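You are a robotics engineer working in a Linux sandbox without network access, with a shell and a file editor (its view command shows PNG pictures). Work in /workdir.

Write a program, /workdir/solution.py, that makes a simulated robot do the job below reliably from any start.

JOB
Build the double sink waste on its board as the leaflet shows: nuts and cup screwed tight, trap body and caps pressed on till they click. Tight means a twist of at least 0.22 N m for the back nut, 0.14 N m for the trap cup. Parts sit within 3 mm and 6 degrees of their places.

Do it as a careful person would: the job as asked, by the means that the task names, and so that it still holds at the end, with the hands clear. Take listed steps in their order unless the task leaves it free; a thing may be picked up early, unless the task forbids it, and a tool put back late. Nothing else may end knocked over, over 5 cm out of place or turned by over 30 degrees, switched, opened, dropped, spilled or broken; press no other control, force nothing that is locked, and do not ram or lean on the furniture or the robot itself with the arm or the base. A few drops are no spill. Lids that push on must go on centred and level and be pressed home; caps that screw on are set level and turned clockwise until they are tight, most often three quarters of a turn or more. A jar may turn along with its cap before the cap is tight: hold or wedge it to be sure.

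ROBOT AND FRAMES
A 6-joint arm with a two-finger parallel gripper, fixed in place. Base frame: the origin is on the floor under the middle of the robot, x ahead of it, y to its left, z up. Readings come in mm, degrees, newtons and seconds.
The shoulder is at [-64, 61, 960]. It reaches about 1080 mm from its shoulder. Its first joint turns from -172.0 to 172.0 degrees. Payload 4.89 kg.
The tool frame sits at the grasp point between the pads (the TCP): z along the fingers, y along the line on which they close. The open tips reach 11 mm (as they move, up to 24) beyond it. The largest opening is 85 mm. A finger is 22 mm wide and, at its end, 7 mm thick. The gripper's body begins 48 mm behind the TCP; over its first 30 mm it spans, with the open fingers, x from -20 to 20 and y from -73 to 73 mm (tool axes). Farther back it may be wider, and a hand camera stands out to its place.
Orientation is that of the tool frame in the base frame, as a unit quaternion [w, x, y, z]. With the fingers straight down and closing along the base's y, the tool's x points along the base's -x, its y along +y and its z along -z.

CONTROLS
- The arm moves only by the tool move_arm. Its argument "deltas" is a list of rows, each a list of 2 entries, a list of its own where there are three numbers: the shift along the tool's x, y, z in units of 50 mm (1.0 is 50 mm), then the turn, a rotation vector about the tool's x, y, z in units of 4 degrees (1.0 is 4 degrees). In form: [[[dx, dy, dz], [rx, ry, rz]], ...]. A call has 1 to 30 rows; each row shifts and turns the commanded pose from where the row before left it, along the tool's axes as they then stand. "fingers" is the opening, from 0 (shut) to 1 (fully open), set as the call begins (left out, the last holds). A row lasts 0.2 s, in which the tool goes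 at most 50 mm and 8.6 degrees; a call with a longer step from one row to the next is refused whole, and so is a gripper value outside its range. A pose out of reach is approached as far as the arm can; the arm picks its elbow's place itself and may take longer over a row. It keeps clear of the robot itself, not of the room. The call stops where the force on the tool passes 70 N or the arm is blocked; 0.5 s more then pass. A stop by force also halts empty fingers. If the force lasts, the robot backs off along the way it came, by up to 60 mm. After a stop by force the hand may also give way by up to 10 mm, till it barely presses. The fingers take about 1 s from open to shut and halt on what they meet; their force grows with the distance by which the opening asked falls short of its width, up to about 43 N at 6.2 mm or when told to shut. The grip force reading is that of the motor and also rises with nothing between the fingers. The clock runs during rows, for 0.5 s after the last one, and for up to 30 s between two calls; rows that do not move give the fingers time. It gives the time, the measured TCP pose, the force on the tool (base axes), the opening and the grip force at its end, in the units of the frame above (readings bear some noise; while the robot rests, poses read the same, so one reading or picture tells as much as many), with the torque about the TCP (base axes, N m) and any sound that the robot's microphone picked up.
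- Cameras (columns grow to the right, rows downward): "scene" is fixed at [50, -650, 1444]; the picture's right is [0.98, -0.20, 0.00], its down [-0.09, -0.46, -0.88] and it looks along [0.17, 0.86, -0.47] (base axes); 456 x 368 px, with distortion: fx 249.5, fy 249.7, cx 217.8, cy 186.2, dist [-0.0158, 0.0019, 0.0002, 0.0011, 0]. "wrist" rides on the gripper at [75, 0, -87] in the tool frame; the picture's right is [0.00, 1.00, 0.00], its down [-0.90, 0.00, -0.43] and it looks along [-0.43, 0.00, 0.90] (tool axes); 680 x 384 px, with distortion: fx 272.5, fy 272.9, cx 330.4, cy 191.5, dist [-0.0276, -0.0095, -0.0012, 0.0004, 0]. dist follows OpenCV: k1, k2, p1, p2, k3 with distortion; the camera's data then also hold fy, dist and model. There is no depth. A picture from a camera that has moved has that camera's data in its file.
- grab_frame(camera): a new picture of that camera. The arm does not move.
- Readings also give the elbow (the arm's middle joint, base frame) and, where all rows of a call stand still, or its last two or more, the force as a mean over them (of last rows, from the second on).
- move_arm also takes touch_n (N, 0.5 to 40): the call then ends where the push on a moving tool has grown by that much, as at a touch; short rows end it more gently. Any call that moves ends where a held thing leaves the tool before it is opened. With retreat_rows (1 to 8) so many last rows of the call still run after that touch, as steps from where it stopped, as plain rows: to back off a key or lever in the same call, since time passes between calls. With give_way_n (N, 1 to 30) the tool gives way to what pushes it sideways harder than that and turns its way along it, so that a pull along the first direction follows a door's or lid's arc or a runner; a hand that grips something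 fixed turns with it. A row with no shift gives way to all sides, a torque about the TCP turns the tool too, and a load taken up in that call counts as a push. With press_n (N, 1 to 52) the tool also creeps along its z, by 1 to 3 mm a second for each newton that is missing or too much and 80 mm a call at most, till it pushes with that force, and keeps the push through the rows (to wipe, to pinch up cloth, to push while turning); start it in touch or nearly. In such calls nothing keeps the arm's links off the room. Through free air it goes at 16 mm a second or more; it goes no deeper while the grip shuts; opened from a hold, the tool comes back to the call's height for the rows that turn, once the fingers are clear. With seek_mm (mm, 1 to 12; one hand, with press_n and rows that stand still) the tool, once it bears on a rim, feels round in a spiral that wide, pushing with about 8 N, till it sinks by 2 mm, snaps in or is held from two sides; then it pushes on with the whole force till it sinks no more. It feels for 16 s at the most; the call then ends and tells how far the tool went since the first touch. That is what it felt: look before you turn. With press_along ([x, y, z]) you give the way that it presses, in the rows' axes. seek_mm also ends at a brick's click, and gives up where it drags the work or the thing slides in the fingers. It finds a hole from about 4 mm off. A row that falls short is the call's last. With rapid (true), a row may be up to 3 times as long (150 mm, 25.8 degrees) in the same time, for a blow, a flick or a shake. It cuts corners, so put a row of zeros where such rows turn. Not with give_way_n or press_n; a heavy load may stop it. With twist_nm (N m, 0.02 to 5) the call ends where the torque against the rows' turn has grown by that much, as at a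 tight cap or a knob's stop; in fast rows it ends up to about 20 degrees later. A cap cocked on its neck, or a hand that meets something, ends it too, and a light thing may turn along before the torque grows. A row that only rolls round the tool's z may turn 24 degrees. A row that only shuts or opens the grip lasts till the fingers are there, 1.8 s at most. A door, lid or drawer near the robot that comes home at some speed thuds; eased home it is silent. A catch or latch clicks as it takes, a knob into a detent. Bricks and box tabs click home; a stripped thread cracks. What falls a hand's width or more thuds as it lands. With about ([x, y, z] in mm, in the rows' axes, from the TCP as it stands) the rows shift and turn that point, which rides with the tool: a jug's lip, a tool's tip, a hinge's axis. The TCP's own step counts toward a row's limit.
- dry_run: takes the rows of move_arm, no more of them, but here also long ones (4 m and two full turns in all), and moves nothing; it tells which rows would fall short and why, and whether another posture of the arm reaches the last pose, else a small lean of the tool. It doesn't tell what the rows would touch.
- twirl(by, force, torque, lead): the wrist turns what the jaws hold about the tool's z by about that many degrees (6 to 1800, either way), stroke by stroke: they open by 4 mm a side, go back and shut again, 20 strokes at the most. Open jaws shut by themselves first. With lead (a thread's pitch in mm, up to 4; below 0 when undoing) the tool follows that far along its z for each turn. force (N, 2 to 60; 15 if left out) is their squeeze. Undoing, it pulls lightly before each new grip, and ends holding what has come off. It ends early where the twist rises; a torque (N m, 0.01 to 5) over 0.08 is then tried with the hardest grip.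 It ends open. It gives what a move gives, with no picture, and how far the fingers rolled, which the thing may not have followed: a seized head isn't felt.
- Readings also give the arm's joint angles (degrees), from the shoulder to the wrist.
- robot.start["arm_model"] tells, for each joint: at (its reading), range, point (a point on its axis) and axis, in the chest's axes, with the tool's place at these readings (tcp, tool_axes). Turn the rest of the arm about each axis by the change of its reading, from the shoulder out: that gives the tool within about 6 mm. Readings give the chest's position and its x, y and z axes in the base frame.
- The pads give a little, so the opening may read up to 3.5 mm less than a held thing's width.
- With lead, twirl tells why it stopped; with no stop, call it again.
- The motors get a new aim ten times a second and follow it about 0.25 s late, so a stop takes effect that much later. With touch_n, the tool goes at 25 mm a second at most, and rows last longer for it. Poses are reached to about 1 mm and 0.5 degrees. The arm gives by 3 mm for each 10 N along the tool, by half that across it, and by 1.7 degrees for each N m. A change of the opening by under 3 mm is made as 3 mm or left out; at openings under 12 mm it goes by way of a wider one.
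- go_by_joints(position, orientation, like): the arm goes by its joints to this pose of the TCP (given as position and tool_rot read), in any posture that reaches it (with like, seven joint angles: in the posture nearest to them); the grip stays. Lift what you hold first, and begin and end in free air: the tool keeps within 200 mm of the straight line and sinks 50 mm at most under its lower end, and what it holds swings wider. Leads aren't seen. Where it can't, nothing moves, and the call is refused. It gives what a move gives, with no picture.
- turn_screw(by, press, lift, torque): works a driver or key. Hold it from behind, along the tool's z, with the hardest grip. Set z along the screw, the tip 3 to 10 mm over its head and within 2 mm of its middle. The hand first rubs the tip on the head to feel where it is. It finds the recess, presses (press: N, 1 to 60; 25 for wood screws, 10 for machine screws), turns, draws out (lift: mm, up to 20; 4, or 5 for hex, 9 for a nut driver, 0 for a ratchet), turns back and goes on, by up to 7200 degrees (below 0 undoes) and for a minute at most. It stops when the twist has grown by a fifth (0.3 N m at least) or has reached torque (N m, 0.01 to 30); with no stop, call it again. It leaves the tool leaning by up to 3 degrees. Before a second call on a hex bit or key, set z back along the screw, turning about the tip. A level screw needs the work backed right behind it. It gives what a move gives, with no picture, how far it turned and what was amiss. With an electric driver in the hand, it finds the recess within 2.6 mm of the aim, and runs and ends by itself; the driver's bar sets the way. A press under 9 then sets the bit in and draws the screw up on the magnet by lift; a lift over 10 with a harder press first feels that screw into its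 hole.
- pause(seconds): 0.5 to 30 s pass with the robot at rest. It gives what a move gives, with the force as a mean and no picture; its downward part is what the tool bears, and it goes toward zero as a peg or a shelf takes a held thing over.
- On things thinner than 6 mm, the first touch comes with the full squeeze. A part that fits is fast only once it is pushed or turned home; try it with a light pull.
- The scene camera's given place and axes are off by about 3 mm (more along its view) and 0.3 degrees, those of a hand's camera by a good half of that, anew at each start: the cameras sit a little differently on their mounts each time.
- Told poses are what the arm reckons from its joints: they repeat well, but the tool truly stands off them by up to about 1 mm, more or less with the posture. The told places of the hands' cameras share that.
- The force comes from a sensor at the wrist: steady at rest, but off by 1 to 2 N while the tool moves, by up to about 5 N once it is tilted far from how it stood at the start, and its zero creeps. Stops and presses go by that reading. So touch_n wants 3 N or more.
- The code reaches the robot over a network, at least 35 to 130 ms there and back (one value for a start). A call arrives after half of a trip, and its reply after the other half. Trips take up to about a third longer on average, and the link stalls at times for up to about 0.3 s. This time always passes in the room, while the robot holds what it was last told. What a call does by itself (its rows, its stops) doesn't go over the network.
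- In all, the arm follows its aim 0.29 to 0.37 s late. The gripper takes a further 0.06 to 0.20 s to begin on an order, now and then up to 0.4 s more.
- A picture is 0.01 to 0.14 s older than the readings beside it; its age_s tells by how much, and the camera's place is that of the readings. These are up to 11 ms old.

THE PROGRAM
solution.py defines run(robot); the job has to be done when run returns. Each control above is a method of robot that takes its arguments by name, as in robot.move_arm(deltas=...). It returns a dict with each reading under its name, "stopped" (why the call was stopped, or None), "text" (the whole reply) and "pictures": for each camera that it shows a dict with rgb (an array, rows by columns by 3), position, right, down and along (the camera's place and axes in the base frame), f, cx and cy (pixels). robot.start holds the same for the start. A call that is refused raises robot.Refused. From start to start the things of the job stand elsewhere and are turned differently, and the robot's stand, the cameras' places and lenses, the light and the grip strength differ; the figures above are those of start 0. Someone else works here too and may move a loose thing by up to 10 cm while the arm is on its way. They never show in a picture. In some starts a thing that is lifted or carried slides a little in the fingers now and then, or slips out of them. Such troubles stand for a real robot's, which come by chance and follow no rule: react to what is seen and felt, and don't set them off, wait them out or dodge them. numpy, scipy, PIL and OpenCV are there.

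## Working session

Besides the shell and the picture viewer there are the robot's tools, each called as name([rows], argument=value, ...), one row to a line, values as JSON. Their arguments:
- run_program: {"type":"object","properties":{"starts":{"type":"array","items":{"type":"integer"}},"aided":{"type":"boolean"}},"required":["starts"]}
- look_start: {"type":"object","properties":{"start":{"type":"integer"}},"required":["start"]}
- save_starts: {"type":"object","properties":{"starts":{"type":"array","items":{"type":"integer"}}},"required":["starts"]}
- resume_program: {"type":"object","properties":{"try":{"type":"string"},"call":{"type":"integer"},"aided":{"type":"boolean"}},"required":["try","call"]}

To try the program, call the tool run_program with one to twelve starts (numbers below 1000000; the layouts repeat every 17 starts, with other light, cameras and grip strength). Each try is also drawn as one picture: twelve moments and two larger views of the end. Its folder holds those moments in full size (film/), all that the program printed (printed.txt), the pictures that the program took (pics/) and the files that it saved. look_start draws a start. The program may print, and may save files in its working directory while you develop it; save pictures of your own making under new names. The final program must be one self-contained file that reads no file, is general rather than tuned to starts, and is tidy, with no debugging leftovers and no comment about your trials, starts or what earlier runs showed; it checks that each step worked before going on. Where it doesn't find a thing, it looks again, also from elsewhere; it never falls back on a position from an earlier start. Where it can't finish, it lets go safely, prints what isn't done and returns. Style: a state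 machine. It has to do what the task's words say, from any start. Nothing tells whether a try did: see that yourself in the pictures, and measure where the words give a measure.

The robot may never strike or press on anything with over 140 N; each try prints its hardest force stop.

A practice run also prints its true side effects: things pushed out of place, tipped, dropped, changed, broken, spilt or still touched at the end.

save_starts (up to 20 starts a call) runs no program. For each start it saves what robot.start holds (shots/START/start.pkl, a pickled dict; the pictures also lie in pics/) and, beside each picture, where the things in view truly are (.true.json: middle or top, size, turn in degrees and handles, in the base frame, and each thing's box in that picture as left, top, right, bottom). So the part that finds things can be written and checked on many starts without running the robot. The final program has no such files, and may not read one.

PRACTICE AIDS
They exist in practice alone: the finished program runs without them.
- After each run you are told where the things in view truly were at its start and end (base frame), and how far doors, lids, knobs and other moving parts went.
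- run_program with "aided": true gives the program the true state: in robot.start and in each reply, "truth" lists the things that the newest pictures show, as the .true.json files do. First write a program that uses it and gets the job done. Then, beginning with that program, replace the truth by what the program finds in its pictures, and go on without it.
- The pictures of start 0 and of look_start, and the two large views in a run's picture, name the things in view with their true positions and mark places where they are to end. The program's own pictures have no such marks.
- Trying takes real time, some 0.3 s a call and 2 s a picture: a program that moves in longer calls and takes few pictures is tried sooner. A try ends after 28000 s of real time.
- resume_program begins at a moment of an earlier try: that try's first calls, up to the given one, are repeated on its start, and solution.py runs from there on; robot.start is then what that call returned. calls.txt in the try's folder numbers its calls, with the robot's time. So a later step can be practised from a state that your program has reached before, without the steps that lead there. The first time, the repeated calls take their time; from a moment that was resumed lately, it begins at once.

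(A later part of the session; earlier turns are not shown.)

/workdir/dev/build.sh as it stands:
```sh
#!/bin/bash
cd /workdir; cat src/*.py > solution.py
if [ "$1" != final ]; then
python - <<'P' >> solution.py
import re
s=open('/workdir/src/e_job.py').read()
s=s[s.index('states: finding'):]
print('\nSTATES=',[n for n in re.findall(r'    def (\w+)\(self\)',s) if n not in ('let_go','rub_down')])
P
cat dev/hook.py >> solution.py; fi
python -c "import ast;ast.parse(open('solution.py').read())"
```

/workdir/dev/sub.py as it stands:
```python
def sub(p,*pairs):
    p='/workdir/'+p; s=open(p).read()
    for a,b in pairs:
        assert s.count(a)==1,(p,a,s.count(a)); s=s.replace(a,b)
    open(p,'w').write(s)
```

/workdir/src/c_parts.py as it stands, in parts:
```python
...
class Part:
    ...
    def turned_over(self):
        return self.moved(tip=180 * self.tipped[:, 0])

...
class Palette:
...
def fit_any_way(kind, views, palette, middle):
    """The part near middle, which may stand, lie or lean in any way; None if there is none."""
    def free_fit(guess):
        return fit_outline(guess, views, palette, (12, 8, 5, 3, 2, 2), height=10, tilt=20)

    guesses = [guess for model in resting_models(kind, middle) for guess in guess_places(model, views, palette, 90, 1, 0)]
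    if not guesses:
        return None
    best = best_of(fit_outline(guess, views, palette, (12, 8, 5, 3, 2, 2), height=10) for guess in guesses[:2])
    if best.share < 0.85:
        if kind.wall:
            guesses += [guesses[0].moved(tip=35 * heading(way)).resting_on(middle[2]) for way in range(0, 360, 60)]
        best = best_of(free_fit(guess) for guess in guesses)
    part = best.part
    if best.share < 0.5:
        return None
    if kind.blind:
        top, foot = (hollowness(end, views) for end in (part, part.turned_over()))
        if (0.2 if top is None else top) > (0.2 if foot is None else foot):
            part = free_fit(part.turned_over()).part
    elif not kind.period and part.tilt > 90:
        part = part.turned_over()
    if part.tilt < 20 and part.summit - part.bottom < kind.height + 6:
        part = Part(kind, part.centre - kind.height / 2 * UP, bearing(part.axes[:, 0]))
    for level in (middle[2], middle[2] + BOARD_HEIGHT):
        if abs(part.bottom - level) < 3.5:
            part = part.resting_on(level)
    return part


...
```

```bash
cd /workdir && cat src/e_job.py
```

```text
# ---------------------------------------------------------------- the job

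SURVEY_STOPS = ((-30, 520, 0), (0, 520, 0), (30, 520, 0), (27, 780, 10), (9, 780, 10), (-9, 780, 10), (-27, 780, 10))
MOST_SETBACKS, MOST_ROUNDS = 10, 40     # for any one step of the leaflet
FREE_TURN = 1030.0


class Job:
    """The state machine. Each state is a method that returns the next state; None ends the run."""

    def __init__(self, robot):
        self.robot = robot
        self.arm = Arm(robot)
        self.linkage = self.arm.linkage
        self.mount = np.zeros(6)
        self.steps = [(fit, side) for fit in LEAFLET for side in fit.sides]
        self.setbacks = self.rounds = 0
        self.scene = self.palette = self.overview = None
        self.part = self.grip = self.sought = self.last_seen = None
        self.vain_searches = []
        self.moving_aside = False
        self.swing = self.free_turn = 0.0

    def run(self):
        state = self.find_board
        while state:
            try:
                state = state()
            except Setback as setback:
                print(f"{state.__name__}: {setback}")
                self.setbacks += 1
                state = self.recover if self.setbacks <= MOST_SETBACKS else self.finish
            except (GiveUp, self.robot.Refused) as reason:
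                print(f"{state.__name__}: {reason}")
                state = self.finish if state != self.finish else None
        for fit, _ in self.steps:
            print(f"not done: {fit.kind.name}")

    @property
    def fit(self):
        return self.steps[0][0]

    @property
    def seat(self):
        return self.scene.seat(*self.steps[0])

    # ------------------------------------------------------------ moving and looking

    def go(self, *goals, **options):
        if not self.arm.move(*goals, **options):
            raise Setback(f"the arm did not get through: {self.arm.stopped or 'out of reach'}")

    def travel(self, goal, gap=None):
        """Goes to the goal over everything in between, setting the opening on the way."""
        arm = self.arm
        grip = self.grip if arm.holding else None
        route = self.scene.plan_route(arm.aim, goal, max(arm.gap, gap or 0), grip)
        for k, (before, pose) in enumerate(zip([arm.aim] + route, route[:-1])):
            if k == 2 or np.linalg.norm(pose.at - before.at) > 0.5:
                self.go(pose, step=30 if grip else 45, gap=gap if k == 2 else None)
        if np.linalg.norm(goal.at - route[-2].at) > 0.5:
            self.go(goal, step=10, touch_n=10)

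    def lower(self, goal, touch=5, step=4):
        """Goes down to the goal, making up for the arm's slack. Tells whether something was met on the way."""
        arm = self.arm
        slack, turn = arm.aim.at - arm.pose.at, arm.aim.yaw - arm.pose.yaw
        goal = goal.moved(slack, turn)
        return not arm.move(goal.raised_to(max(goal.at[2], arm.aim.at[2] - 3)), goal, step=step, touch_n=touch)

    def rise(self, height):
        arm = self.arm
        goal = arm.aim.raised_to(arm.pose.at[2] + height)
        while not self.linkage.can_reach(goal, 2) and goal.at[2] > arm.pose.at[2] + 5:
            goal = goal.moved(-5 * UP)
        self.go(goal, step=15)

    def look(self):
        return View(self.arm.picture(), self.arm.pose, self.arm.gap, self.mount)

    def polar(self, azimuth, radius, height, lean=0):
        at = at_height(self.linkage.hub + radius * heading(azimuth), USUAL_TABLE_HEIGHT + height)
        return Pose(at, azimuth, lean_toward(azimuth, lean))

    def look_round(self, skew=0):
        views = []
        for azimuth, radius, lean in SURVEY_STOPS:
            pose = self.polar(self.linkage.azimuth(self.scene.middle) + azimuth + skew, radius, 295, lean)
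            if not views and self.scene.edge is not None:
                self.travel(pose, FULL_GAP)
            self.go(pose)
            views.append(self.look())
        return views

    def look_at(self, point, height, skew, stand_back=0.0):
        """A view of the point from this height above the table, the hand turned by skew from straight outward."""
        yaw = self.linkage.swing(point) + skew
        pose = Pose(at_height(point, self.scene.table + height) - stand_back * heading(yaw), yaw)
        self.travel(self.scene.above_all(pose), FULL_GAP)
        return self.look()

    def masked(self, views, sought):
        """The views without the other parts, but for low rings of another colour, on which this one may lie."""
        others = [part for part in self.scene.parts(sought) if part.kind is sought.kind or part.kind.height > LOW_RING]
        return [view.without(others) for view in views]

    def inspect(self, guess):
        """Looks at a part from all sides, to tell how it lies. None if there is no such part."""
        height = guess.kind.height + 105
        views = [self.look_at(guess.centre, height, skew, height / 2) for skew in range(-150, 151, 60)]
        return fit_any_way(guess.kind, self.masked(views, guess), self.palette, at_height(guess.centre, self.scene.table))

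    def locate(self, part):
        """Puts right the place of a part that lies under the hand. Tells how far off it was."""
        sighting = fit_part(part, self.masked([self.look()], part), self.palette)
        shift = apart(sighting.part.centre, part.centre)
        if sighting.share < 0.42 or shift > 9:
            raise Setback(f"the {part.kind.name} is not where it was")
        part.foot, part.yaw = sighting.part.foot, sighting.part.yaw
        return shift

    def feel_top(self, pose, top, gap, doubt=5.0):
        """Height of what the fingertips land on near this top; None if there is nothing."""
        arm, pose = self.arm, pose.raised_to(top + tip_reach(gap))
        self.go(pose.raised_to(arm.aim.at[2]), gap=gap)
        if not (self.lower(pose.moved(doubt * UP), step=5) or self.lower(pose.moved(-doubt * UP), 4, 2)):
            return None
        return arm.pose.at[2] - tip_reach(gap)

    # ------------------------------------------------------------ states: finding things

    def find_board(self):
        arm, linkage = self.arm, self.linkage
        start = linkage.azimuth(arm.pose.at)
        table = table_direction(self.robot.start["pictures"], linkage.hub)
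        stops = [(skew, radius) for skew in (0, -15, 15, -35, 35, -60, 60, -90, 90) for radius in (720, 620)]
        self.go(arm.aim.raised_to(USUAL_TABLE_HEIGHT + 380), gap=FULL_GAP)
        for skew, radius in stops:
            azimuth = np.clip((start if table is None else table) + skew, -150, 150)
            here, reach = linkage.azimuth(arm.aim.at), apart(arm.aim.at, linkage.hub)
            self.go(*[self.polar(here + share * (azimuth - here), reach + share * (radius - reach), 380)
                      for share in np.linspace(0, 1, 2 + int(abs(azimuth - here) / 20))])
            self.overview = self.look()
            tops = spot_wastes(self.overview)
            if tops is not None and self.measure_board(tops):
                return self.survey
        raise GiveUp("the board is not to be seen")

    def measure_board(self, tops):
        """Looks at both wastes from close by and from three sides, then feels their height."""
        arm, back, views = self.arm, Scene(self.linkage, tops).back, []
        overhead = self.linkage.within_reach(Pose(tops.mean(0) + 230 * UP, back))
        self.go(overhead)
        for point, height, turn in ((tops.mean(0), 110, 0), (tops[0], 70, 0), (tops[0], 70, -120), (tops[1], 70, -120),
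                                    (tops[1], 70, 0), (tops[1], 70, 120), (tops[0], 70, 120), (tops[0], 70, 0)):
            self.go(Pose(point + height * UP, back + turn))
            views.append(self.look())
        tops, self.mount, share = calibrate(views, tops)
        rim = None
        if share > 0.7 and abs(apart(*tops) - WASTE_SPACING) < 3:
            rim = self.feel_top(Pose(tops[0], back + 90), tops[0][2], 26, doubt=14)
        self.rise(100)
        self.go(overhead, gap=FULL_GAP)
        if rim is None:
            self.mount = np.zeros(6)
            return False
        self.mount[2] = tops[0][2] - 0.5 - rim
        tops[:, 2] = rim
        self.scene = Scene(self.linkage, tops)
        self.overview.remount(self.mount)
        return True

    def survey(self):
        scene = self.scene
        views = self.look_round() + [self.overview]
        bare_board = np.array([scene.point(0, side, BOARD_HEIGHT) for side in range(-45, 46, 3)])
        self.palette = Palette(views, self.overview, bare_board)
        scene.leaflet = find_leaflet(views, self.palette, scene.middle, scene.back)
        scene.edge = find_table_edge(views, self.palette, scene.middle)
        for kind in KINDS:
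            model = Part(kind, scene.middle)
            for sighting in find_parts([model], self.masked(views, model), self.palette, 560, scene.is_open):
                if not scene.missing(kind):
                    break
                if sighting.share < 0.85 or kind is BODY:
                    close = [self.look_at(sighting.part.foot, kind.height + 100, skew) for skew in (-45, 45)]
                    sighting = fit_part(sighting.part, self.masked(close, model), self.palette)
                if sighting.share > 0.6:
                    scene.loose.append(sighting.part)
        return self.choose

    def search(self):
        """Looks for a missing part, however it lies: first where it was last seen, then farther and farther off."""
        scene, kind = self.scene, self.sought
        last_seen, self.last_seen = self.last_seen, None
        for attempt, skew in enumerate((0, 7, -14, 14)):
            if attempt == 0 and last_seen is not None:
                middle, half_width = at_height(last_seen, scene.table), 220
                views = [self.look_at(middle, 240, turn) for turn in (-90, 0, 90)]
            else:
                middle, half_width, views = scene.middle, 640, self.look_round(skew - 3 * self.vain_searches.count(kind))
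            models = resting_models(kind, middle)
            for sighting in find_parts(models, self.masked(views, models[0]), self.palette, half_width, scene.is_open)[:2]:
                part = self.inspect(sighting.part)
                if part and scene.is_open(part):
                    scene.loose.append(part)
                    return self.choose
        self.vain_searches.append(kind)
        return self.choose

    # ------------------------------------------------------------ states: building

    def choose(self):
        """Takes up a part that is toppled, in the way or too far off, else the one for the leaflet's next step."""
        scene = self.scene
        self.part = self.grip = None
        if not self.steps:
            return self.finish
        self.rounds += 1
        if self.rounds > MOST_ROUNDS:
            raise GiveUp("the job does not get any further")
        for kind in KINDS:
            if scene.missing(kind) and self.vain_searches.count(kind) < (2 if kind is self.fit.kind else 1):
                self.sought = kind
                return self.search
        awkward = scene.awkward_parts()
        wanted = [part for part in scene.loose if part.kind is self.fit.kind and scene.plain_grip(part)]
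        if not awkward and not wanted:
            raise GiveUp(f"there is no {self.fit.kind.name} that the hand can get at")
        self.moving_aside = bool(awkward)
        self.part = min(awkward or wanted, key=lambda part: apart(part.foot, self.linkage.hub))
        return self.pick

    def pick(self):
        scene, part, kind = self.scene, self.part, self.part.kind
        plan = None if self.moving_aside else scene.plain_grip(part, self.seat)
        if not plan:
            self.moving_aside = True
            plan = scene.any_grip(part)
        if not plan:
            raise GiveUp(f"there is no way to grip the {kind.name}")
        yaw, lean, self.swing = plan
        self.last_seen, planned_for = part.centre, part.yaw
        self.travel(hover(grip_pose(part, yaw, lean), part), part.width(yaw) + ROOM_ROUND_PART)
        if part.upright:
            self.locate(part)
        pose = grip_pose(part, yaw + (part.yaw - planned_for) * (kind is PIPE), lean)
        self.go_round_part(pose)
        if part.upright and self.locate(part) > 3:
            raise Setback(f"the {kind.name} has moved")
        self.take_hold(pose)
        scene.loose.remove(part)
        self.rise(25)
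        return self.set_aside if self.moving_aside else self.put_on

    def go_round_part(self, pose):
        """Lowers the open fingers round the part, from just above it."""
        self.go(hover(pose, self.part).moved(-10 * UP))
        if self.lower(pose, 6 + np.linalg.norm(pose.lean) / 10, 5):
            self.scene.failed_yaws.append(pose.yaw)
            raise Setback(f"the fingers met something on their way down to the {self.part.kind.name}")

    def take_hold(self, pose):
        arm, part, kind = self.arm, self.part, self.part.kind
        arm.set_gap(0)
        if abs(arm.gap - part.width(pose.yaw)) > (3 if part.upright else 5):
            self.scene.failed_yaws.append(pose.yaw)
            raise Setback(f"the grip on the {kind.name} is {arm.gap} mm wide")
        across = arm.axes[:, 1]
        part.foot = part.foot + across * ((arm.pose.at - grip_pose(part, arm.pose.yaw).at) @ across)
        self.grip = Grip(part, Pose(arm.pose.at, arm.pose.yaw, pose.lean))
        arm.holding = True

    def let_go(self):
        kind = self.part.kind
        self.arm.set_gap(self.grip.width + (9 if self.part.by_wall else ROOM_ROUND_PART - 2))
        self.rise(kind.height - kind.grip_level + 12)

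    def set_aside(self):
        """Puts the held part on a free place of the table. A toppled one is swung toward upright, and looked at anew."""
        arm, scene = self.arm, self.scene
        grip = self.grip.swung(self.swing, scene.table)
        for _ in range(4):
            pose = scene.plan_spot(grip)
            if pose is None:
                break
            self.travel(self.linkage.within_reach(pose.moved(PIPE.height * UP)))
            touch = 5 + np.linalg.norm(pose.lean) / 20
            if self.lower(pose.moved(15 * UP), touch + 1, 5) or self.lower(pose.moved(-8 * UP), touch, 3):
                if arm.pose.at[2] > pose.at[2] + 7:
                    scene.mark_blocked(grip.part_at(arm.pose))
                    self.rise(25)
                    continue
            part = grip.part_at(arm.pose)
            self.last_seen = part.centre
            self.let_go()
            if self.part.upright:
                scene.loose.append(Part(part.kind, at_height(part.foot, scene.table), part.yaw))
            return self.choose
        raise GiveUp("there is no free place on the table")

    def put_on(self):
        arm, scene, fit, seat = self.arm, self.scene, self.fit, self.seat
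        home = self.grip.pose_for(seat.foot, scene.plan_turn(self.grip, seat))
        rest = home.moved((fit.rest - fit.home) * UP)
        self.travel(home.moved((fit.entry - fit.home + 20) * UP))
        self.go(home.moved((fit.entry - fit.home + 10) * UP), step=5)
        arm.clicked = False
        self.lower(rest.moved((0 if fit.kind is GASKET else -4) * UP), 5, 3)
        for _ in range(2):
            if arm.pose.at[2] > rest.at[2] + 2.5 and fit.kind is not GASKET:
                arm.move(*[arm.aim] * 3, press_n=8, seek_mm=5)
        if arm.pose.at[2] > rest.at[2] + 6:
            self.rise(fit.entry - fit.rest + 15)
            raise Setback(f"the {fit.kind.name} does not go on")
        if fit.torque:
            self.free_turn = FREE_TURN
            return self.screw
        self.let_go()
        return self.square_outlet if fit.kind is BODY else self.check

    def square_outlet(self):
        """Looks whether the trap body's outlet points to the board's back, and turns it while it is still loose."""
        arm, seat = self.arm, self.seat
        body = Part(BODY, seat.foot + (self.fit.rest - self.fit.home) * UP, seat.yaw)
        for _ in range(4):
            self.go(Pose(body.foot + 125 * UP, seat.yaw), gap=FULL_GAP)
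            sighting = fit_part(body, self.masked([self.look()], body), self.palette, plan=1, height=1)
            error = wrap(sighting.part.yaw - seat.yaw)
            if sighting.share < 0.4:
                break
            if abs(error) < 2.5:
                return self.check
            self.go(hover(grip_pose(body, seat.yaw + error / 2), body), gap=BODY.width + ROOM_ROUND_PART)
            self.lower(grip_pose(body, seat.yaw + error / 2))
            arm.set_gap(0)
            self.go(arm.aim.moved(turn=-error), turn=4)
            self.let_go()
        raise Setback("the outlet does not point to the back")

    def screw(self):
        """Turns the part clockwise, stroke by stroke, till it is tight."""
        arm, fit, seat = self.arm, self.fit, self.seat
        yaws = self.scene.yaws_at(seat.foot)
        first = grip_pose(Part(fit.kind, seat.foot + 1.5 * UP), yaws[-1])
        for _ in range(8):
            arm.set_gap(fit.kind.width + 11)
            self.go(Pose(first.at, arm.aim.yaw))
            self.go(arm.aim.moved(turn=first.yaw - arm.aim.yaw), turn=20)
            slack = arm.twist
            arm.set_gap(0)
            if abs(arm.gap - fit.kind.width) > 2.5:
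                raise Setback(f"the grip on the {fit.kind.name} is {arm.gap} mm wide")
            brisk = np.clip(self.free_turn, 0, arm.aim.yaw - yaws[3])
            self.free_turn -= brisk
            if all(arm.move(Pose(arm.aim.at, yaw), turn=pace, press_n=4, twist_nm=0.12)
                   for yaw, pace in ((arm.aim.yaw - brisk, 8), (yaws[3], 2)) if arm.aim.yaw - yaw > 2):
                continue
            while arm.twist - slack < fit.torque and arm.aim.yaw > yaws[0]:
                arm.move(arm.aim.moved(turn=-2))
            if arm.twist - slack >= fit.torque:
                self.let_go()
                return self.check
        self.let_go()
        raise Setback(f"the {fit.kind.name} does not get tight")

    def rub_down(self, pose, turn):
        """Rubs round on a gasket that hangs askew on the thread's shoulder, so that it drops."""
        arm = self.arm
        self.feel_top(pose, self.scene.table + SHOULDER_HEIGHT, 43)
        arm.move(arm.aim.moved(turn=turn), turn=6, press_n=6)
        self.rise(self.scene.table + 110 - arm.pose.at[2])

    def check(self):
        """Presses the part home with the fingertips, and feels whether its top is where it belongs."""
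        arm, scene, fit, seat = self.arm, self.scene, self.fit, self.seat
        top = seat.foot[2] + fit.kind.height
        pose = Pose(seat.foot, arm.aim.yaw)
        way = np.sign(self.linkage.swing(seat.foot) - pose.yaw) or 1
        for attempt, turn in enumerate((0, 60, 120, 30, 90, 150)):
            if attempt and fit.kind is GASKET:
                self.rub_down(pose.moved(turn=way * turn), -way * 60)
            felt = self.feel_top(pose.moved(turn=way * turn), top, fit.feel_gap)
            there = felt is not None and felt > top - 2.5
            if there and fit.push:
                arm.move(*[arm.aim] * 10, press_n=fit.push * (1 + 0.1 * attempt))
                felt = arm.pose.at[2] - tip_reach(arm.gap)
            self.rise(max(15, scene.table + 110 - arm.pose.at[2]))
            if not there:
                break
            if felt < top + 2 and (arm.clicked or not fit.clicks):
                scene.built.append(seat)
                self.steps.pop(0)
                self.setbacks, self.rounds, self.last_seen, scene.failed_yaws = 0, 0, None, []
                return self.choose
        raise Setback(f"the {fit.kind.name} is not home")

    def recover(self):
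        """Frees the hand after a setback, and forgets where the part was."""
        arm, scene, part = self.arm, self.scene, self.part
        if arm.holding:
            return self.set_aside
        if part is None:
            self.rise(40)
            return self.choose if self.palette else self.survey if scene else self.find_board
        if part in scene.loose:
            scene.loose.remove(part)
        self.vain_searches = []
        if self.grip:
            self.last_seen = arm.pose.at
        arm.set_gap(max(arm.gap, part.width(arm.pose.yaw) + ROOM_ROUND_PART))
        self.rise(max(PIPE.height / 2, scene.table + 130 - arm.pose.at[2]))
        near_seat = self.grip and part.kind is self.fit.kind and apart(arm.pose.at, self.seat.foot) < 60
        return self.take_off if near_seat else self.choose

    def take_off(self):
        """Feels for the part on its seat. Unless a light pull finds it fast, it is taken off for a fresh start."""
        arm, scene, fit, seat, kind = self.arm, self.scene, self.fit, self.seat, self.fit.kind
        top, yaw = seat.foot[2] + kind.height, self.linkage.swing(seat.foot)
        above = at_height(seat.foot, top + fit.entry - fit.home + 45)
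        for turn in (-45, 45):
            self.travel(Pose(above, yaw + turn), fit.feel_gap)
            felt = self.feel_top(arm.aim, top, fit.feel_gap)
            self.go(arm.aim.raised_to(above[2]))
            if felt is None or felt < top - 2.5:
                return self.choose
        self.part = Part(kind, at_height(seat.foot, felt - kind.height), seat.yaw)
        self.swing = self.free_turn = 0
        plan = scene.plain_grip(self.part)
        if plan and kind is not GASKET:
            pose = grip_pose(self.part, plan[0])
            self.go(pose.raised_to(above[2]), gap=kind.width + ROOM_ROUND_PART)
            self.go_round_part(pose)
            self.take_hold(pose)
            if arm.move(arm.aim.moved((fit.entry - fit.home + 15) * UP), step=2, touch_n=12):
                return self.set_aside
            arm.clicked = True
            self.let_go()
        return self.screw if fit.torque else self.check

    def finish(self):
        """Puts down whatever is still held and takes the hand clear."""
        arm = self.arm
        try:
            if arm.holding:
                self.set_aside()
        except (Setback, GiveUp, self.robot.Refused):
            if arm.holding:
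                arm.holding = False
                arm.move(arm.aim.raised_to(self.scene.table), step=5, touch_n=6)
            arm.set_gap(arm.gap + ROOM_ROUND_PART)
        arm.move(self.linkage.within_reach(arm.aim.raised_to(max(arm.aim.at[2], USUAL_TABLE_HEIGHT + 340))))
        return None


def run(robot):
    Job(robot).run()
```

```bash
cd /workdir && cat dev/hook.py; cat dev/tr.sh; ls runs | tail -30
```

```text
# ---- development logging
import pickle, time as _time, traceback
np.set_printoptions(suppress=True,precision=1,linewidth=200)
LOG=[]; TR=open('trace.txt','w'); JOB=[None]; NCALL=[0]; AIDED=[False]
def tr(*a): print(*a,file=TR,flush=True)
def _truth(o):
    J=JOB[0]; T=o.get('truth')
    if not T or J is None or J.part is None: return ''
    c=[t for t in T if t['name']==J.part.kind.name]
    return ' | '.join(f"{t['centre']} z{t['foot_top_z']} tilt {t['tilt']} yaw {t['yaw']}" for t in c)
def _picture(self):
    o=self.robot.grab_frame(camera='wrist'); P=o['pictures']['wrist']; NCALL[0]+=1; self._listen(o)
    J=JOB[0]
    LOG.append(dict(P,rgb=cv2.imencode('.png',P['rgb'])[1],at=self.pose.at.copy(),yaw=self.pose.yaw,lean=self.pose.lean.copy(),truth=o.get('truth'),gap=self.gap,tag=getattr(J,'_state',''),call=NCALL[0],holding=self.holding,
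        part=J and J.part and (J.part.kind.name,J.part.foot.copy(),J.part.yaw)))
    tr(f'{NCALL[0]:4d} PIC {len(LOG)-1}',_truth(o)); return P
Arm.picture=_picture
_read0=Arm._read
def _read(self,o):
    _read0(self,o); self._o=o
Arm._read=_read
_send0=Arm._send
def _send(self,rows,gap=None,**kw):
    try: _send0(self,rows,gap,**kw)
    finally:
        o=self._o; NCALL[0]+=1
        ex={k:v for k,v in o.items() if k not in('time_s','position','force','moment','finger_gap','finger_force','stopped','text','pictures','tool_rot','joint angles','elbow','chest position','chest axes','truth','arm_model',"joints allow a turn about the tool's z of",'mean force') and not k.startswith('stopped in')}
        st=self.stopped.replace('the force on the tool changed by as much as was asked','TOUCH').replace("; the commanded pose now lies on the row's line, as far along as the tool got",'').replace('; the commanded pose now is the measured one','').replace('; the commanded pose is now the measured one','').replace('stopped in ','')
        tr(f"{NCALL[0]:4d} {o['time_s']:6.1f} n{len(rows):<2d}",o['position'],f"y{self.pose.yaw:.1f} l{np.linalg.norm(self.pose.lean):.1f}",'F',self.force,f'Mz {self.twist} g {self.gap}',{**kw,**({} if gap is None else {'gap':gap})} or '',st,ex or '')
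Arm._send=_send
def _wrap(name,state=True):
    f=getattr(Job,name)
    def g(self,*a,**k):
        JOB[0]=self
        if state: self._state=name; tr('==',name,self.part.kind.name if self.part else '',_ps(self.part) if self.part and name=='pick' else '')
        try: r=f(self,*a,**k)
        except (Setback,GiveUp) as e:
            if state: tr('!!',type(e).__name__,e)
            raise
        if not state: tr('   ->',name,r if not isinstance(r,float) else round(r,2), self.part.foot if self.part and name=='locate' else '')
        return r
    g.__name__=name; setattr(Job,name,g)
for _n in STATES: _wrap(_n)
for _n in ('locate','feel_top'): _wrap(_n,False)
_lower0=Job.lower
def _lower(self,goal,*a,**k):
    if self.arm.holding and AIDED[0] and self.part.upright:
        self.arm.picture(); e=self.grip.part_at(self.arm.pose); T=[t for t in LOG[-1]['truth'] if t['name']==e.kind.name]
        if T:
            t=min(T,key=lambda t:apart(t['centre'],e.foot)); c=np.array(t['centre'],float); c[2]-=e.kind.height/2; y=t['yaw']+90*(e.kind is BODY)
            if e.kind is BODY: c-=14.5*heading(y)
            tr('   INHAND',e.kind.name,'tool xyz',(c-e.foot)@self.arm.axes,'tilt',t['tilt'],'yaw',round((y-e.yaw+90)%180-90,1) if e.kind.period else '')
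    sl=self.arm.aim.at-self.arm.pose.at; r=_lower0(self,goal,*a,**k)
    tr('   lower slack',sl.round(2).tolist(),'err',(self.arm.pose.at-goal.at).round(2).tolist(),r); return r
Job.lower=_lower
_fit0=fit_part
def fit_part(guess,views,*a,**k):
    r=_fit0(guess,views,*a,**k)
    tr('   fit',guess.kind.name,r.part.foot,f'yaw {r.part.yaw:.1f} share {r.share:.2f}')
    return r
def _ps(p): return 'None' if p is None else f'{p.kind.name} centre {p.centre} bottom {p.bottom:.1f} tilt {p.tilt:.0f} dir {bearing(p.axes[:,2]):.0f} yaw {p.yaw:.0f}'
_any0=fit_any_way
def fit_any_way(kind,views,palette,middle):
    r=_any0(kind,views,palette,middle); T=[t for P in LOG[-6:] for t in P['truth'] or [] if t['name']==kind.name]
    t=T and min(T,key=lambda t:apart(t['centre'],middle))
    LOG[-1]['inspect']=(kind.name,middle.copy(),[(p.kind.name,p.foot.copy(),p.yaw,p.tipped.copy()) for p in JOB[0].scene.parts()],t)
    tr('   ANY',_ps(r),'TRUE',t and (t['centre'],t['tilt'],t['foot_top_z'])); return r
_fp0=find_parts
def find_parts(models,views,palette,half_width,is_open):
    r=_fp0(models,views,palette,half_width,is_open)
    if len(models)>1:
        LOG[-1]['search']=(models[0].kind.name,models[0].foot.copy(),half_width,len(views),[(p.kind.name,p.foot.copy(),p.yaw,p.tipped.copy()) for p in JOB[0].scene.parts()])
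        for x in r[:4]: tr('   cand',_ps(x.part),f'{x.share:.2f}')
    return r
_pg0=Scene.any_grip
def _pg(self,part,*a,**k):
    r=_pg0(self,part,*a,**k)
    if not part.upright and part in self.loose: tr('   plan',r and np.round(r))
    return r
Scene.any_grip=_pg
def run(robot):
    J=Job(robot); JOB[0]=J; AIDED[0]=bool(robot.start.get('truth'))
    try: J.run()
    except Exception: tr(traceback.format_exc()); print(traceback.format_exc())
    pickle.dump(dict(pics=LOG,mount=J.mount,tops=J.scene and np.array([w.foot+75*UP for w in J.scene.wastes]),model={k:robot.start[k] for k in('arm_model','chest position')}),open('log.pkl','wb'))
    print('calls',NCALL[0],'time',J.arm._o['time_s'],'cpu',round(_time.process_time()))
#!/bin/bash
grep "DROPPED\|ANY\|!!\|FAILED\|== set_aside" /workdir/runs/$1/trace.txt | grep -v injected | sed 's/centre //; s/ yaw [-0-9]*//; s/bottom/b/; s/\.0,/,/g; s/\.0\]/]/g; s/ TRUE//; s/\.[0-9]//g; s/== set_aside.*/ASIDE/' | tr -s ' ' | uniq -c | sed 's/^ *1 //' | cut -c1-130
035_start67
035_start68
035_start69
036_start51
036_start54
036_start55
037_start51
037_start56
037_start57
037_start59
038_start51
038_start56
038_start59
038_start60
039_start70
039_start71
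039_start72
039_start73
039_start74
039_start75
039_start76
039_start77
040_start53
040_start55
040_start61
040_start77
041_start54
041_start57
041_start62
041_start66
```

```bash
cd /workdir && export OMP_NUM_THREADS=1 OPENBLAS_NUM_THREADS=1 && python - <<'P'
import sys; sys.path.insert(0,'dev')
from sub import sub
sub('src/c_parts.py',("            part = free_fit(part.turned_over()).part\n","            part = part.turned_over() if part.upright else free_fit(part.turned_over()).part\n"))
P
dev/build.sh && (timeout 500 python /tmp/pl.py 0 2>&1 | tail -25)
```

```text
    gas r74 +0 gas r56 +0 nut r47 +0 nut r28 +0 rin r29 +0 rin r45 +0 pip r65 +0 cap r25 +0 cap r49 +0 bod r97 +0 tub r48 +0 cup r153 +0
4 9s 
    gas r49 +0 gas r65 +0 nut r36 +0 nut r25 +0 rin r40 +0 rin r99 +0 pip r67 +0 cap r31 +0 cap r21 +0 bod r69 +0 tub r24 +0 cup r27 +0
6 8s 
    twin pipe way=True (94, 0) room 20 from [-5. 65.] to [-85. 320.] z 910 n5 0.3s
    back nut way=False (-134, 10) room 63 from [172. 333.] to [ 35. 290.] z 837 n5 0.1s
    gas r26 +0 gas r26 +0 nut r32 +0 nut r14 +0 rin r28 +0 rin r67 +0 pip r61 +0 cap r32 +0 cap r20 +0 bod r128 +0 tub r13 +0 cup r31 +0
8 8s 
    trap body way=False (-131, 10) room 93 from [ 26. 361.] to [-55. 335.] z 894 n5 0.1s
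    gas r70 +0 gas r37 +0 nut r34 +0 nut r30 +0 rin r43 +0 rin r29 +0 pip r69 +0 cap r31 +0 cap r32 +0 bod r139 +0 tub r43 +0 cup r129 +0
10 10s 
    gasket way=False (-125, 30) room 50 from [  7. 382.] to [-70. 230.] z 841 n5 0.2s
    back nut way=False (-131, 10) room 27 from [ 11. 248.] to [-130. -145.] z 837 n5 0.2s
    trap body way=False (-135, 45) room 27 from [172. 283.] to [ 200. -295.] z 894 n6 0.8s
    gas r42 +0 gas r26 +0 nut r59 +0 nut r38 +0 rin r57 +0 rin r75 +0 pip r65 +0 cap r28 +0 cap r56 +0 bod r33 +0 tub r106 +0 cup r48 +0
12 9s 
    seal ring way=False (-119, 25) room 19 from [118. 186.] to [-100.  215.] z 838 n5 0.2s
    back nut way=False (204, 30) room 25 from [ 33. 306.] to [-160.  275.] z 839 n5 0.1s
    trap body way=False (-125, 10) room 73 from [-89. 338.] to [ 110. -310.] z 894 n5 0.3s
    gas r62 +0 gas r28 +0 nut r29 +0 nut r28 +0 rin r48 +0 rin r25 +0 pip r68 +0 cap r21 +0 cap r50 +0 bod r32 +0 tub r50 +0 cup r117 +0
14 9s 
    gas r61 +0 gas r54 +0 nut r27 +0 nut r27 +0 rin r69 +0 rin r127 +0 pip r65 +0 cap r92 +0 cap r26 +0 bod r85 +0 tub r27 +0 cup r25 +0
16 9s 
    back nut way=False (-135, 20) room 72 from [117. 337.] to [-40. 320.] z 838 n5 0.2s
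    gas r67 +0 gas r37 +0 nut r27 +0 nut r25 +0 rin r29 +0 rin r37 +0 pip r74 +0 cap r37 +0 cap r2 +0 bod r54 +0 tub r90 +0 cup r27 +0
```

run_program(starts=[78,79,80,81,82,83,84,85,86,87,88,89])

```text
start 78: the program ran to its end; ended at 901 s after 429 calls; force stops 0; side effects: none; picture: runs/042_start78/film.png
truly, at the start (base frame, mm): twin pipe middle [835.0, 399.0, 766.0], turned 95.0 degrees; gasket middle [717.0, 782.0, 724.0], turned 92.0 degrees; seal ring middle [560.0, 650.0, 724.0], turned -116.0 degrees; gasket middle [583.0, 545.0, 724.0], turned -131.0 degrees; seal ring middle [717.0, 118.0, 724.0], turned -171.0 degrees; dip tube middle [629.0, 102.0, 743.0], turned 95.0 degrees; back nut middle [721.0, 648.0, 727.0], turned -179.0 degrees; blanking cap middle [574.0, 423.0, 729.0], turned -4.0 degrees; back nut middle [552.0, 57.0, 727.0], turned -95.0 degrees; blanking cap middle [610.0, 335.0, 729.0], turned -14.0 degrees; trap body middle [869.0, 677.0, 754.0], turned 115.0 degrees; trap cup middle [840.0, 174.0, 744.0], turned -173.0 degrees
truly, at the end (base frame, mm): twin pipe middle [710.0, 400.0, 821.0], turned 90.0 degrees; seal ring middle [710.0, 510.0, 771.0], turned -116.0 degrees; back nut middle [710.0, 510.0, 757.0], turned 174.0 degrees; blanking cap middle [710.0, 468.0, 855.0], turned -5.0 degrees; back nut middle [710.0, 290.0, 757.0], turned -105.0 degrees; blanking cap middle [710.0, 332.0, 855.0], turned -14.0 degrees; trap body middle [725.0, 400.0, 880.0], turned -90.0 degrees; trap cup middle [710.0, 400.0, 927.0], turned -174.0 degrees; leaflet middle [984.0, 400.0, 853.0], turned -90.0 degrees
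calls 429 time 901.4 cpu 73

start 79: the program ran to its end; ended at 866 s after 413 calls; force stops 0; side effects: none; picture: runs/042_start79/film.png
truly, at the start (base frame, mm): twin pipe middle [879.0, 242.0, 766.0], turned -85.0 degrees; gasket middle [674.0, 620.0, 724.0], turned 97.0 degrees; seal ring middle [580.0, 433.0, 724.0], turned -46.0 degrees; gasket middle [701.0, -33.0, 724.0], turned 8.0 degrees; seal ring middle [622.0, -39.0, 724.0], turned -12.0 degrees; dip tube middle [719.0, -161.0, 743.0], turned 31.0 degrees; back nut middle [790.0, 456.0, 727.0], turned 66.0 degrees; blanking cap middle [674.0, 125.0, 729.0], turned 176.0 degrees; back nut middle [632.0, 284.0, 727.0], turned -39.0 degrees; blanking cap middle [791.0, -63.0, 729.0], turned 175.0 degrees; trap body middle [930.0, 589.0, 754.0], turned 45.0 degrees; trap cup middle [890.0, 52.0, 744.0], turned -172.0 degrees
truly, at the end (base frame, mm): twin pipe middle [760.0, 250.0, 821.0], turned -90.0 degrees; gasket middle [760.0, 360.0, 746.0], turned 92.0 degrees; seal ring middle [760.0, 360.0, 771.0], turned -47.0 degrees; back nut middle [760.0, 360.0, 757.0], turned 58.0 degrees; blanking cap middle [760.0, 182.0, 855.0], turned 176.0 degrees; back nut middle [760.0, 140.0, 757.0], turned -48.0 degrees; blanking cap middle [760.0, 318.0, 855.0], turned 175.0 degrees; trap body middle [774.0, 250.0, 880.0], turned -90.0 degrees; trap cup middle [760.0, 250.0, 927.0], turned -172.0 degrees; leaflet middle [1034.0, 250.0, 853.0], turned -90.0 degrees
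pick: the trap body is not where it was
calls 413 time 865.7 cpu 81

start 80: the program ran to its end; ended at 933 s after 460 calls; force stops 0; side effects: none; picture: runs/042_start80/film.png
truly, at the start (base frame, mm): twin pipe middle [880.0, 390.0, 766.0], turned -85.0 degrees; gasket middle [624.0, 359.0, 724.0], turned 157.0 degrees; seal ring middle [878.0, 586.0, 724.0], turned -107.0 degrees; gasket middle [763.0, 160.0, 724.0], turned 59.0 degrees; seal ring middle [645.0, 224.0, 724.0], turned 32.0 degrees; dip tube middle [837.0, 163.0, 743.0], turned -76.0 degrees; back nut middle [793.0, 706.0, 727.0], turned -37.0 degrees; blanking cap middle [673.0, 445.0, 729.0], turned 178.0 degrees; back nut middle [841.0, -24.0, 727.0], turned 174.0 degrees; blanking cap middle [629.0, 519.0, 729.0], turned -37.0 degrees; trap body middle [678.0, 750.0, 754.0], turned -30.0 degrees; trap cup middle [645.0, 88.0, 744.0], turned 173.0 degrees
truly, at the end (base frame, mm): twin pipe middle [760.0, 400.0, 821.0], turned -90.0 degrees; seal ring middle [760.0, 510.0, 771.0], turned -98.0 degrees; gasket middle [760.0, 510.0, 746.0], turned 59.0 degrees; back nut middle [760.0, 290.0, 757.0], turned -47.0 degrees; blanking cap middle [759.0, 332.0, 856.0], turned 177.0 degrees; back nut middle [760.0, 510.0, 757.0], turned 166.0 degrees; blanking cap middle [760.0, 468.0, 855.0], turned -37.0 degrees; trap body middle [775.0, 400.0, 880.0], turned -90.0 degrees; trap cup middle [760.0, 400.0, 927.0], turned 173.0 degrees; leaflet middle [1034.0, 400.0, 853.0], turned -90.0 degrees
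pick: the part slipped out of the fingers
calls 460 time 932.5 cpu 92

start 81: the program ran to its end; ended at 843 s after 397 calls; force stops 0; side effects: none; picture: runs/042_start81/film.png
truly, at the start (base frame, mm): twin pipe middle [734.0, 405.0, 766.0], turned -84.0 degrees; gasket middle [572.0, 647.0, 724.0], turned -38.0 degrees; seal ring middle [622.0, 513.0, 724.0], turned -176.0 degrees; gasket middle [547.0, 418.0, 724.0], turned 97.0 degrees; seal ring middle [527.0, 282.0, 724.0], turned -153.0 degrees; dip tube middle [650.0, -23.0, 743.0], turned 110.0 degrees; back nut middle [743.0, 631.0, 727.0], turned 32.0 degrees; blanking cap middle [492.0, 353.0, 729.0], turned -80.0 degrees; back nut middle [748.0, -111.0, 727.0], turned -171.0 degrees; blanking cap middle [715.0, 0.0, 729.0], turned -66.0 degrees; trap body middle [532.0, 522.0, 754.0], turned 157.0 degrees; trap cup middle [772.0, 202.0, 744.0], turned -162.0 degrees
truly, at the end (base frame, mm): twin pipe middle [660.0, 300.0, 821.0], turned -90.0 degrees; back nut middle [660.0, 410.0, 757.0], turned 23.0 degrees; blanking cap middle [660.0, 232.0, 856.0], turned -80.0 degrees; back nut middle [660.0, 190.0, 757.0], turned -179.0 degrees; blanking cap middle [660.0, 368.0, 855.0], turned -66.0 degrees; trap body middle [674.0, 300.0, 880.0], turned -90.0 degrees; trap cup middle [660.0, 300.0, 927.0], turned -163.0 degrees; leaflet middle [931.0, 272.0, 853.0], turned -90.0 degrees
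calls 397 time 842.6 cpu 67

start 82: the program ran to its end; ended at 771 s after 374 calls; force stops 0; side effects: none; picture: runs/042_start82/film.png
truly, at the start (base frame, mm): twin pipe middle [823.0, 225.0, 766.0], turned -91.0 degrees; gasket middle [597.0, 373.0, 724.0], turned 19.0 degrees; seal ring middle [571.0, 556.0, 724.0], turned -116.0 degrees; gasket middle [588.0, 219.0, 724.0], turned -21.0 degrees; seal ring middle [576.0, 64.0, 724.0], turned 11.0 degrees; dip tube middle [772.0, -100.0, 743.0], turned 49.0 degrees; back nut middle [804.0, 423.0, 727.0], turned 175.0 degrees; blanking cap middle [722.0, 426.0, 729.0], turned 108.0 degrees; back nut middle [799.0, -174.0, 727.0], turned 120.0 degrees; blanking cap middle [640.0, -146.0, 729.0], turned 64.0 degrees; trap body middle [789.0, 553.0, 754.0], turned -11.0 degrees; trap cup middle [779.0, -15.0, 744.0], turned 20.0 degrees
truly, at the end (base frame, mm): twin pipe middle [710.0, 200.0, 821.0], turned -90.0 degrees; back nut middle [710.0, 310.0, 757.0], turned 165.0 degrees; blanking cap middle [710.0, 268.0, 855.0], turned 107.0 degrees; back nut middle [710.0, 90.0, 757.0], turned 113.0 degrees; blanking cap middle [710.0, 132.0, 855.0], turned 63.0 degrees; trap body middle [725.0, 199.0, 880.0], turned -92.0 degrees; trap cup middle [710.0, 200.0, 927.0], turned 15.0 degrees; leaflet middle [975.0, 277.0, 853.0], turned -91.0 degrees
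calls 374 time 771.1 cpu 64

start 83: the program ran to its end; ended at 878 s after 429 calls; force stops 0; side effects: none; picture: runs/042_start83/film.png
truly, at the start (base frame, mm): twin pipe middle [757.0, 284.0, 766.0], turned -90.0 degrees; gasket middle [682.0, 593.0, 724.0], turned 120.0 degrees; seal ring middle [601.0, 663.0, 724.0], turned 1.0 degrees; gasket middle [521.0, 201.0, 724.0], turned -128.0 degrees; seal ring middle [569.0, -28.0, 724.0], turned 53.0 degrees; dip tube middle [708.0, -34.0, 743.0], turned 6.0 degrees; back nut middle [531.0, 409.0, 727.0], turned 18.0 degrees; blanking cap middle [482.0, 495.0, 729.0], turned 82.0 degrees; back nut middle [816.0, -2.0, 727.0], turned -17.0 degrees; blanking cap middle [555.0, 549.0, 729.0], turned 129.0 degrees; trap body middle [823.0, 558.0, 754.0], turned 9.0 degrees; trap cup middle [543.0, 108.0, 744.0], turned -14.0 degrees
truly, at the end (base frame, mm): twin pipe middle [660.0, 300.0, 821.0], turned -90.0 degrees; gasket middle [660.0, 410.0, 746.0], turned 119.0 degrees; seal ring middle [660.0, 410.0, 771.0], turned 1.0 degrees; gasket middle [660.0, 190.0, 746.0], turned -125.0 degrees; back nut middle [660.0, 190.0, 757.0], turned 10.0 degrees; blanking cap middle [660.0, 232.0, 856.0], turned 123.0 degrees; back nut middle [660.0, 410.0, 757.0], turned -24.0 degrees; blanking cap middle [660.0, 369.0, 856.0], turned 169.0 degrees; trap body middle [674.0, 301.0, 880.0], turned -90.0 degrees; trap cup middle [660.0, 300.0, 927.0], turned -14.0 degrees; leaflet middle [922.0, 268.0, 853.0], turned -88.0 degrees
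pick: the trap body is not where it was
calls 429 time 878.5 cpu 100

start 84: the program ran to its end; ended at 806 s after 394 calls; force stops 0; side effects: none; picture: runs/042_start84/film.png
truly, at the start (base frame, mm): twin pipe middle [818.0, 306.0, 766.0], turned -86.0 degrees; gasket middle [564.0, 406.0, 724.0], turned -167.0 degrees; seal ring middle [743.0, 564.0, 724.0], turned -178.0 degrees; gasket middle [795.0, 58.0, 724.0], turned 121.0 degrees; seal ring middle [892.0, 37.0, 724.0], turned 174.0 degrees; dip tube middle [572.0, 26.0, 743.0], turned 143.0 degrees; back nut middle [827.0, 637.0, 727.0], turned -108.0 degrees; blanking cap middle [641.0, 452.0, 729.0], turned -12.0 degrees; back nut middle [603.0, 107.0, 727.0], turned 163.0 degrees; blanking cap middle [602.0, 194.0, 729.0], turned 111.0 degrees; trap body middle [638.0, 522.0, 754.0], turned -98.0 degrees; trap cup middle [697.0, 73.0, 744.0], turned 121.0 degrees
truly, at the end (base frame, mm): twin pipe middle [710.0, 300.0, 821.0], turned -90.0 degrees; seal ring middle [710.0, 410.0, 771.0], turned -178.0 degrees; back nut middle [710.0, 410.0, 757.0], turned -85.0 degrees; blanking cap middle [710.0, 368.0, 855.0], turned -14.0 degrees; back nut middle [710.0, 190.0, 757.0], turned 154.0 degrees; blanking cap middle [709.0, 232.0, 856.0], turned 111.0 degrees; trap body middle [725.0, 299.0, 880.0], turned -91.0 degrees; trap cup middle [710.0, 300.0, 927.0], turned 121.0 degrees; leaflet middle [982.0, 312.0, 853.0], turned -90.0 degrees
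calls 394 time 806.0 cpu 64

start 85: the program ran to its end; ended at 869 s after 420 calls; force stops 0; side effects: none; picture: runs/042_start85/film.png
truly, at the start (base frame, mm): twin pipe middle [774.0, 421.0, 766.0], turned 81.0 degrees; gasket middle [577.0, 579.0, 724.0], turned -27.0 degrees; seal ring middle [516.0, 422.0, 724.0], turned 39.0 degrees; gasket middle [548.0, 332.0, 724.0], turned -91.0 degrees; seal ring middle [528.0, 249.0, 724.0], turned -83.0 degrees; dip tube middle [745.0, 224.0, 743.0], turned -25.0 degrees; back nut middle [597.0, 719.0, 727.0], turned 105.0 degrees; blanking cap middle [572.0, 500.0, 729.0], turned 117.0 degrees; back nut middle [592.0, 93.0, 727.0], turned 155.0 degrees; blanking cap middle [672.0, 143.0, 729.0], turned -117.0 degrees; trap body middle [751.0, 634.0, 754.0], turned -166.0 degrees; trap cup middle [830.0, 121.0, 744.0], turned -150.0 degrees
truly, at the end (base frame, mm): twin pipe middle [660.0, 400.0, 821.0], turned 90.0 degrees; gasket middle [660.0, 510.0, 746.0], turned -24.0 degrees; seal ring middle [660.0, 511.0, 771.0], turned 39.0 degrees; gasket middle [660.0, 290.0, 746.0], turned -82.0 degrees; back nut middle [660.0, 510.0, 757.0], turned 94.0 degrees; blanking cap middle [660.0, 468.0, 855.0], turned 117.0 degrees; back nut middle [660.0, 290.0, 757.0], turned 145.0 degrees; blanking cap middle [660.0, 332.0, 855.0], turned -118.0 degrees; trap body middle [674.0, 400.0, 880.0], turned -90.0 degrees; trap cup middle [660.0, 400.0, 927.0], turned -150.0 degrees; leaflet middle [934.0, 400.0, 853.0], turned -90.0 degrees
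put_on: the part slipped out of the fingers
calls 420 time 868.8 cpu 86

start 86: the program ran to its end; ended at 847 s after 420 calls; force stops 0; side effects: none; picture: runs/042_start86/film.png
truly, at the start (base frame, mm): twin pipe middle [818.0, 317.0, 766.0], turned -84.0 degrees; gasket middle [705.0, 644.0, 724.0], turned -173.0 degrees; seal ring middle [568.0, 660.0, 724.0], turned 21.0 degrees; gasket middle [635.0, 87.0, 724.0], turned -167.0 degrees; seal ring middle [607.0, 176.0, 724.0], turned -151.0 degrees; dip tube middle [612.0, 249.0, 743.0], turned -147.0 degrees; back nut middle [686.0, 565.0, 727.0], turned -86.0 degrees; blanking cap middle [621.0, 426.0, 729.0], turned 112.0 degrees; back nut middle [774.0, 122.0, 727.0], turned -112.0 degrees; blanking cap middle [575.0, 535.0, 729.0], turned -18.0 degrees; trap body middle [818.0, 648.0, 754.0], turned 105.0 degrees; trap cup middle [831.0, 3.0, 744.0], turned 51.0 degrees
truly, at the end (base frame, mm): twin pipe middle [710.0, 350.0, 821.0], turned -90.0 degrees; gasket middle [710.0, 460.0, 746.0], turned -171.0 degrees; gasket middle [710.0, 240.0, 746.0], turned -175.0 degrees; back nut middle [710.0, 460.0, 757.0], turned -95.0 degrees; blanking cap middle [710.0, 282.0, 855.0], turned 112.0 degrees; back nut middle [710.0, 240.0, 757.0], turned -120.0 degrees; blanking cap middle [710.0, 418.0, 856.0], turned 22.0 degrees; trap body middle [725.0, 350.0, 880.0], turned -91.0 degrees; trap cup middle [710.0, 350.0, 927.0], turned 50.0 degrees; leaflet middle [979.0, 349.0, 853.0], turned -89.0 degrees
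pick: the trap cup is not where it was
calls 420 time 846.9 cpu 71

start 87: the program ran to its end; ended at 1231 s after 617 calls; force stops 0; side effects: none; picture: runs/042_start87/film.png
truly, at the start (base frame, mm): twin pipe middle [769.0, 387.0, 766.0], turned -85.0 degrees; gasket middle [553.0, 630.0, 724.0], turned -88.0 degrees; seal ring middle [569.0, 547.0, 724.0], turned -173.0 degrees; gasket middle [553.0, -62.0, 724.0], turned -94.0 degrees; seal ring middle [572.0, 93.0, 724.0], turned -67.0 degrees; dip tube middle [786.0, -50.0, 743.0], turned 33.0 degrees; back nut middle [512.0, 464.0, 727.0], turned 163.0 degrees; blanking cap middle [560.0, 312.0, 729.0], turned 20.0 degrees; back nut middle [531.0, 211.0, 727.0], turned -86.0 degrees; blanking cap middle [533.0, 385.0, 729.0], turned -99.0 degrees; trap body middle [754.0, 635.0, 754.0], turned -121.0 degrees; trap cup middle [669.0, -79.0, 744.0], turned -149.0 degrees
truly, at the end (base frame, mm): twin pipe middle [660.0, 299.0, 821.0], turned -90.0 degrees; gasket middle [660.0, 190.0, 746.0], turned -102.0 degrees; seal ring middle [660.0, 190.0, 771.0], turned -67.0 degrees; back nut middle [660.0, 410.0, 757.0], turned 155.0 degrees; blanking cap middle [660.0, 231.0, 855.0], turned 21.0 degrees; back nut middle [660.0, 190.0, 757.0], turned -93.0 degrees; blanking cap middle [660.0, 367.0, 855.0], turned -105.0 degrees; trap body middle [756.0, 4.0, 754.0], turned -6.0 degrees; trap cup middle [755.0, -11.0, 801.0], turned 64.0 degrees; leaflet middle [924.0, 213.0, 853.0], turned -89.0 degrees
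screw: the trap cup does not get tight
set_aside: there is no free place on the table
not done: trap cup
calls 617 time 1230.5 cpu 69

start 88: the program ran to its end; ended at 797 s after 388 calls; force stops 0; side effects: none; picture: runs/042_start88/film.png
truly, at the start (base frame, mm): twin pipe middle [824.0, 246.0, 766.0], turned -85.0 degrees; gasket middle [588.0, 139.0, 724.0], turned -56.0 degrees; seal ring middle [722.0, 561.0, 724.0], turned 53.0 degrees; gasket middle [805.0, -23.0, 724.0], turned -10.0 degrees; seal ring middle [566.0, 43.0, 724.0], turned -22.0 degrees; dip tube middle [558.0, -56.0, 743.0], turned 33.0 degrees; back nut middle [612.0, 459.0, 727.0], turned -168.0 degrees; blanking cap middle [549.0, 292.0, 729.0], turned 142.0 degrees; back nut middle [790.0, -123.0, 727.0], turned -131.0 degrees; blanking cap middle [605.0, 217.0, 729.0], turned -21.0 degrees; trap body middle [854.0, 478.0, 754.0], turned 54.0 degrees; trap cup middle [666.0, -40.0, 744.0], turned 108.0 degrees
truly, at the end (base frame, mm): twin pipe middle [710.0, 200.0, 821.0], turned -90.0 degrees; gasket middle [710.0, 90.0, 746.0], turned -64.0 degrees; gasket middle [710.0, 310.0, 746.0], turned -3.0 degrees; seal ring middle [710.0, 90.0, 771.0], turned -22.0 degrees; back nut middle [710.0, 90.0, 757.0], turned -178.0 degrees; blanking cap middle [710.0, 132.0, 855.0], turned 142.0 degrees; back nut middle [710.0, 310.0, 757.0], turned -141.0 degrees; blanking cap middle [710.0, 268.0, 855.0], turned -21.0 degrees; trap body middle [724.0, 200.0, 880.0], turned -91.0 degrees; trap cup middle [710.0, 200.0, 927.0], turned 108.0 degrees; leaflet middle [984.0, 200.0, 853.0], turned -90.0 degrees
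calls 388 time 796.6 cpu 69

start 89: the program ran to its end; ended at 892 s after 436 calls; force stops 0; side effects: none; picture: runs/042_start89/film.png
truly, at the start (base frame, mm): twin pipe middle [821.0, 256.0, 766.0], turned -90.0 degrees; gasket middle [599.0, 540.0, 724.0], turned -9.0 degrees; seal ring middle [578.0, 245.0, 724.0], turned -29.0 degrees; gasket middle [601.0, 386.0, 724.0], turned 9.0 degrees; seal ring middle [708.0, -73.0, 724.0], turned -69.0 degrees; dip tube middle [800.0, 86.0, 743.0], turned -114.0 degrees; back nut middle [680.0, 606.0, 727.0], turned -90.0 degrees; blanking cap middle [610.0, 148.0, 729.0], turned -60.0 degrees; back nut middle [814.0, -27.0, 727.0], turned -15.0 degrees; blanking cap middle [703.0, 450.0, 729.0], turned -169.0 degrees; trap body middle [786.0, 511.0, 754.0], turned 51.0 degrees; trap cup middle [918.0, -11.0, 744.0], turned 18.0 degrees
truly, at the end (base frame, mm): twin pipe middle [710.0, 250.0, 821.0], turned -90.0 degrees; gasket middle [710.0, 360.0, 746.0], turned -1.0 degrees; seal ring middle [710.0, 360.0, 771.0], turned -69.0 degrees; back nut middle [710.0, 360.0, 757.0], turned -101.0 degrees; blanking cap middle [710.0, 182.0, 855.0], turned -61.0 degrees; back nut middle [710.0, 140.0, 757.0], turned -27.0 degrees; blanking cap middle [710.0, 318.0, 855.0], turned -169.0 degrees; trap body middle [724.0, 250.0, 880.0], turned -91.0 degrees; trap cup middle [710.0, 250.0, 927.0], turned 17.0 degrees; leaflet middle [976.0, 285.0, 853.0], turned -91.0 degrees
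pick: the trap body is not where it was
calls 436 time 892.1 cpu 82
```

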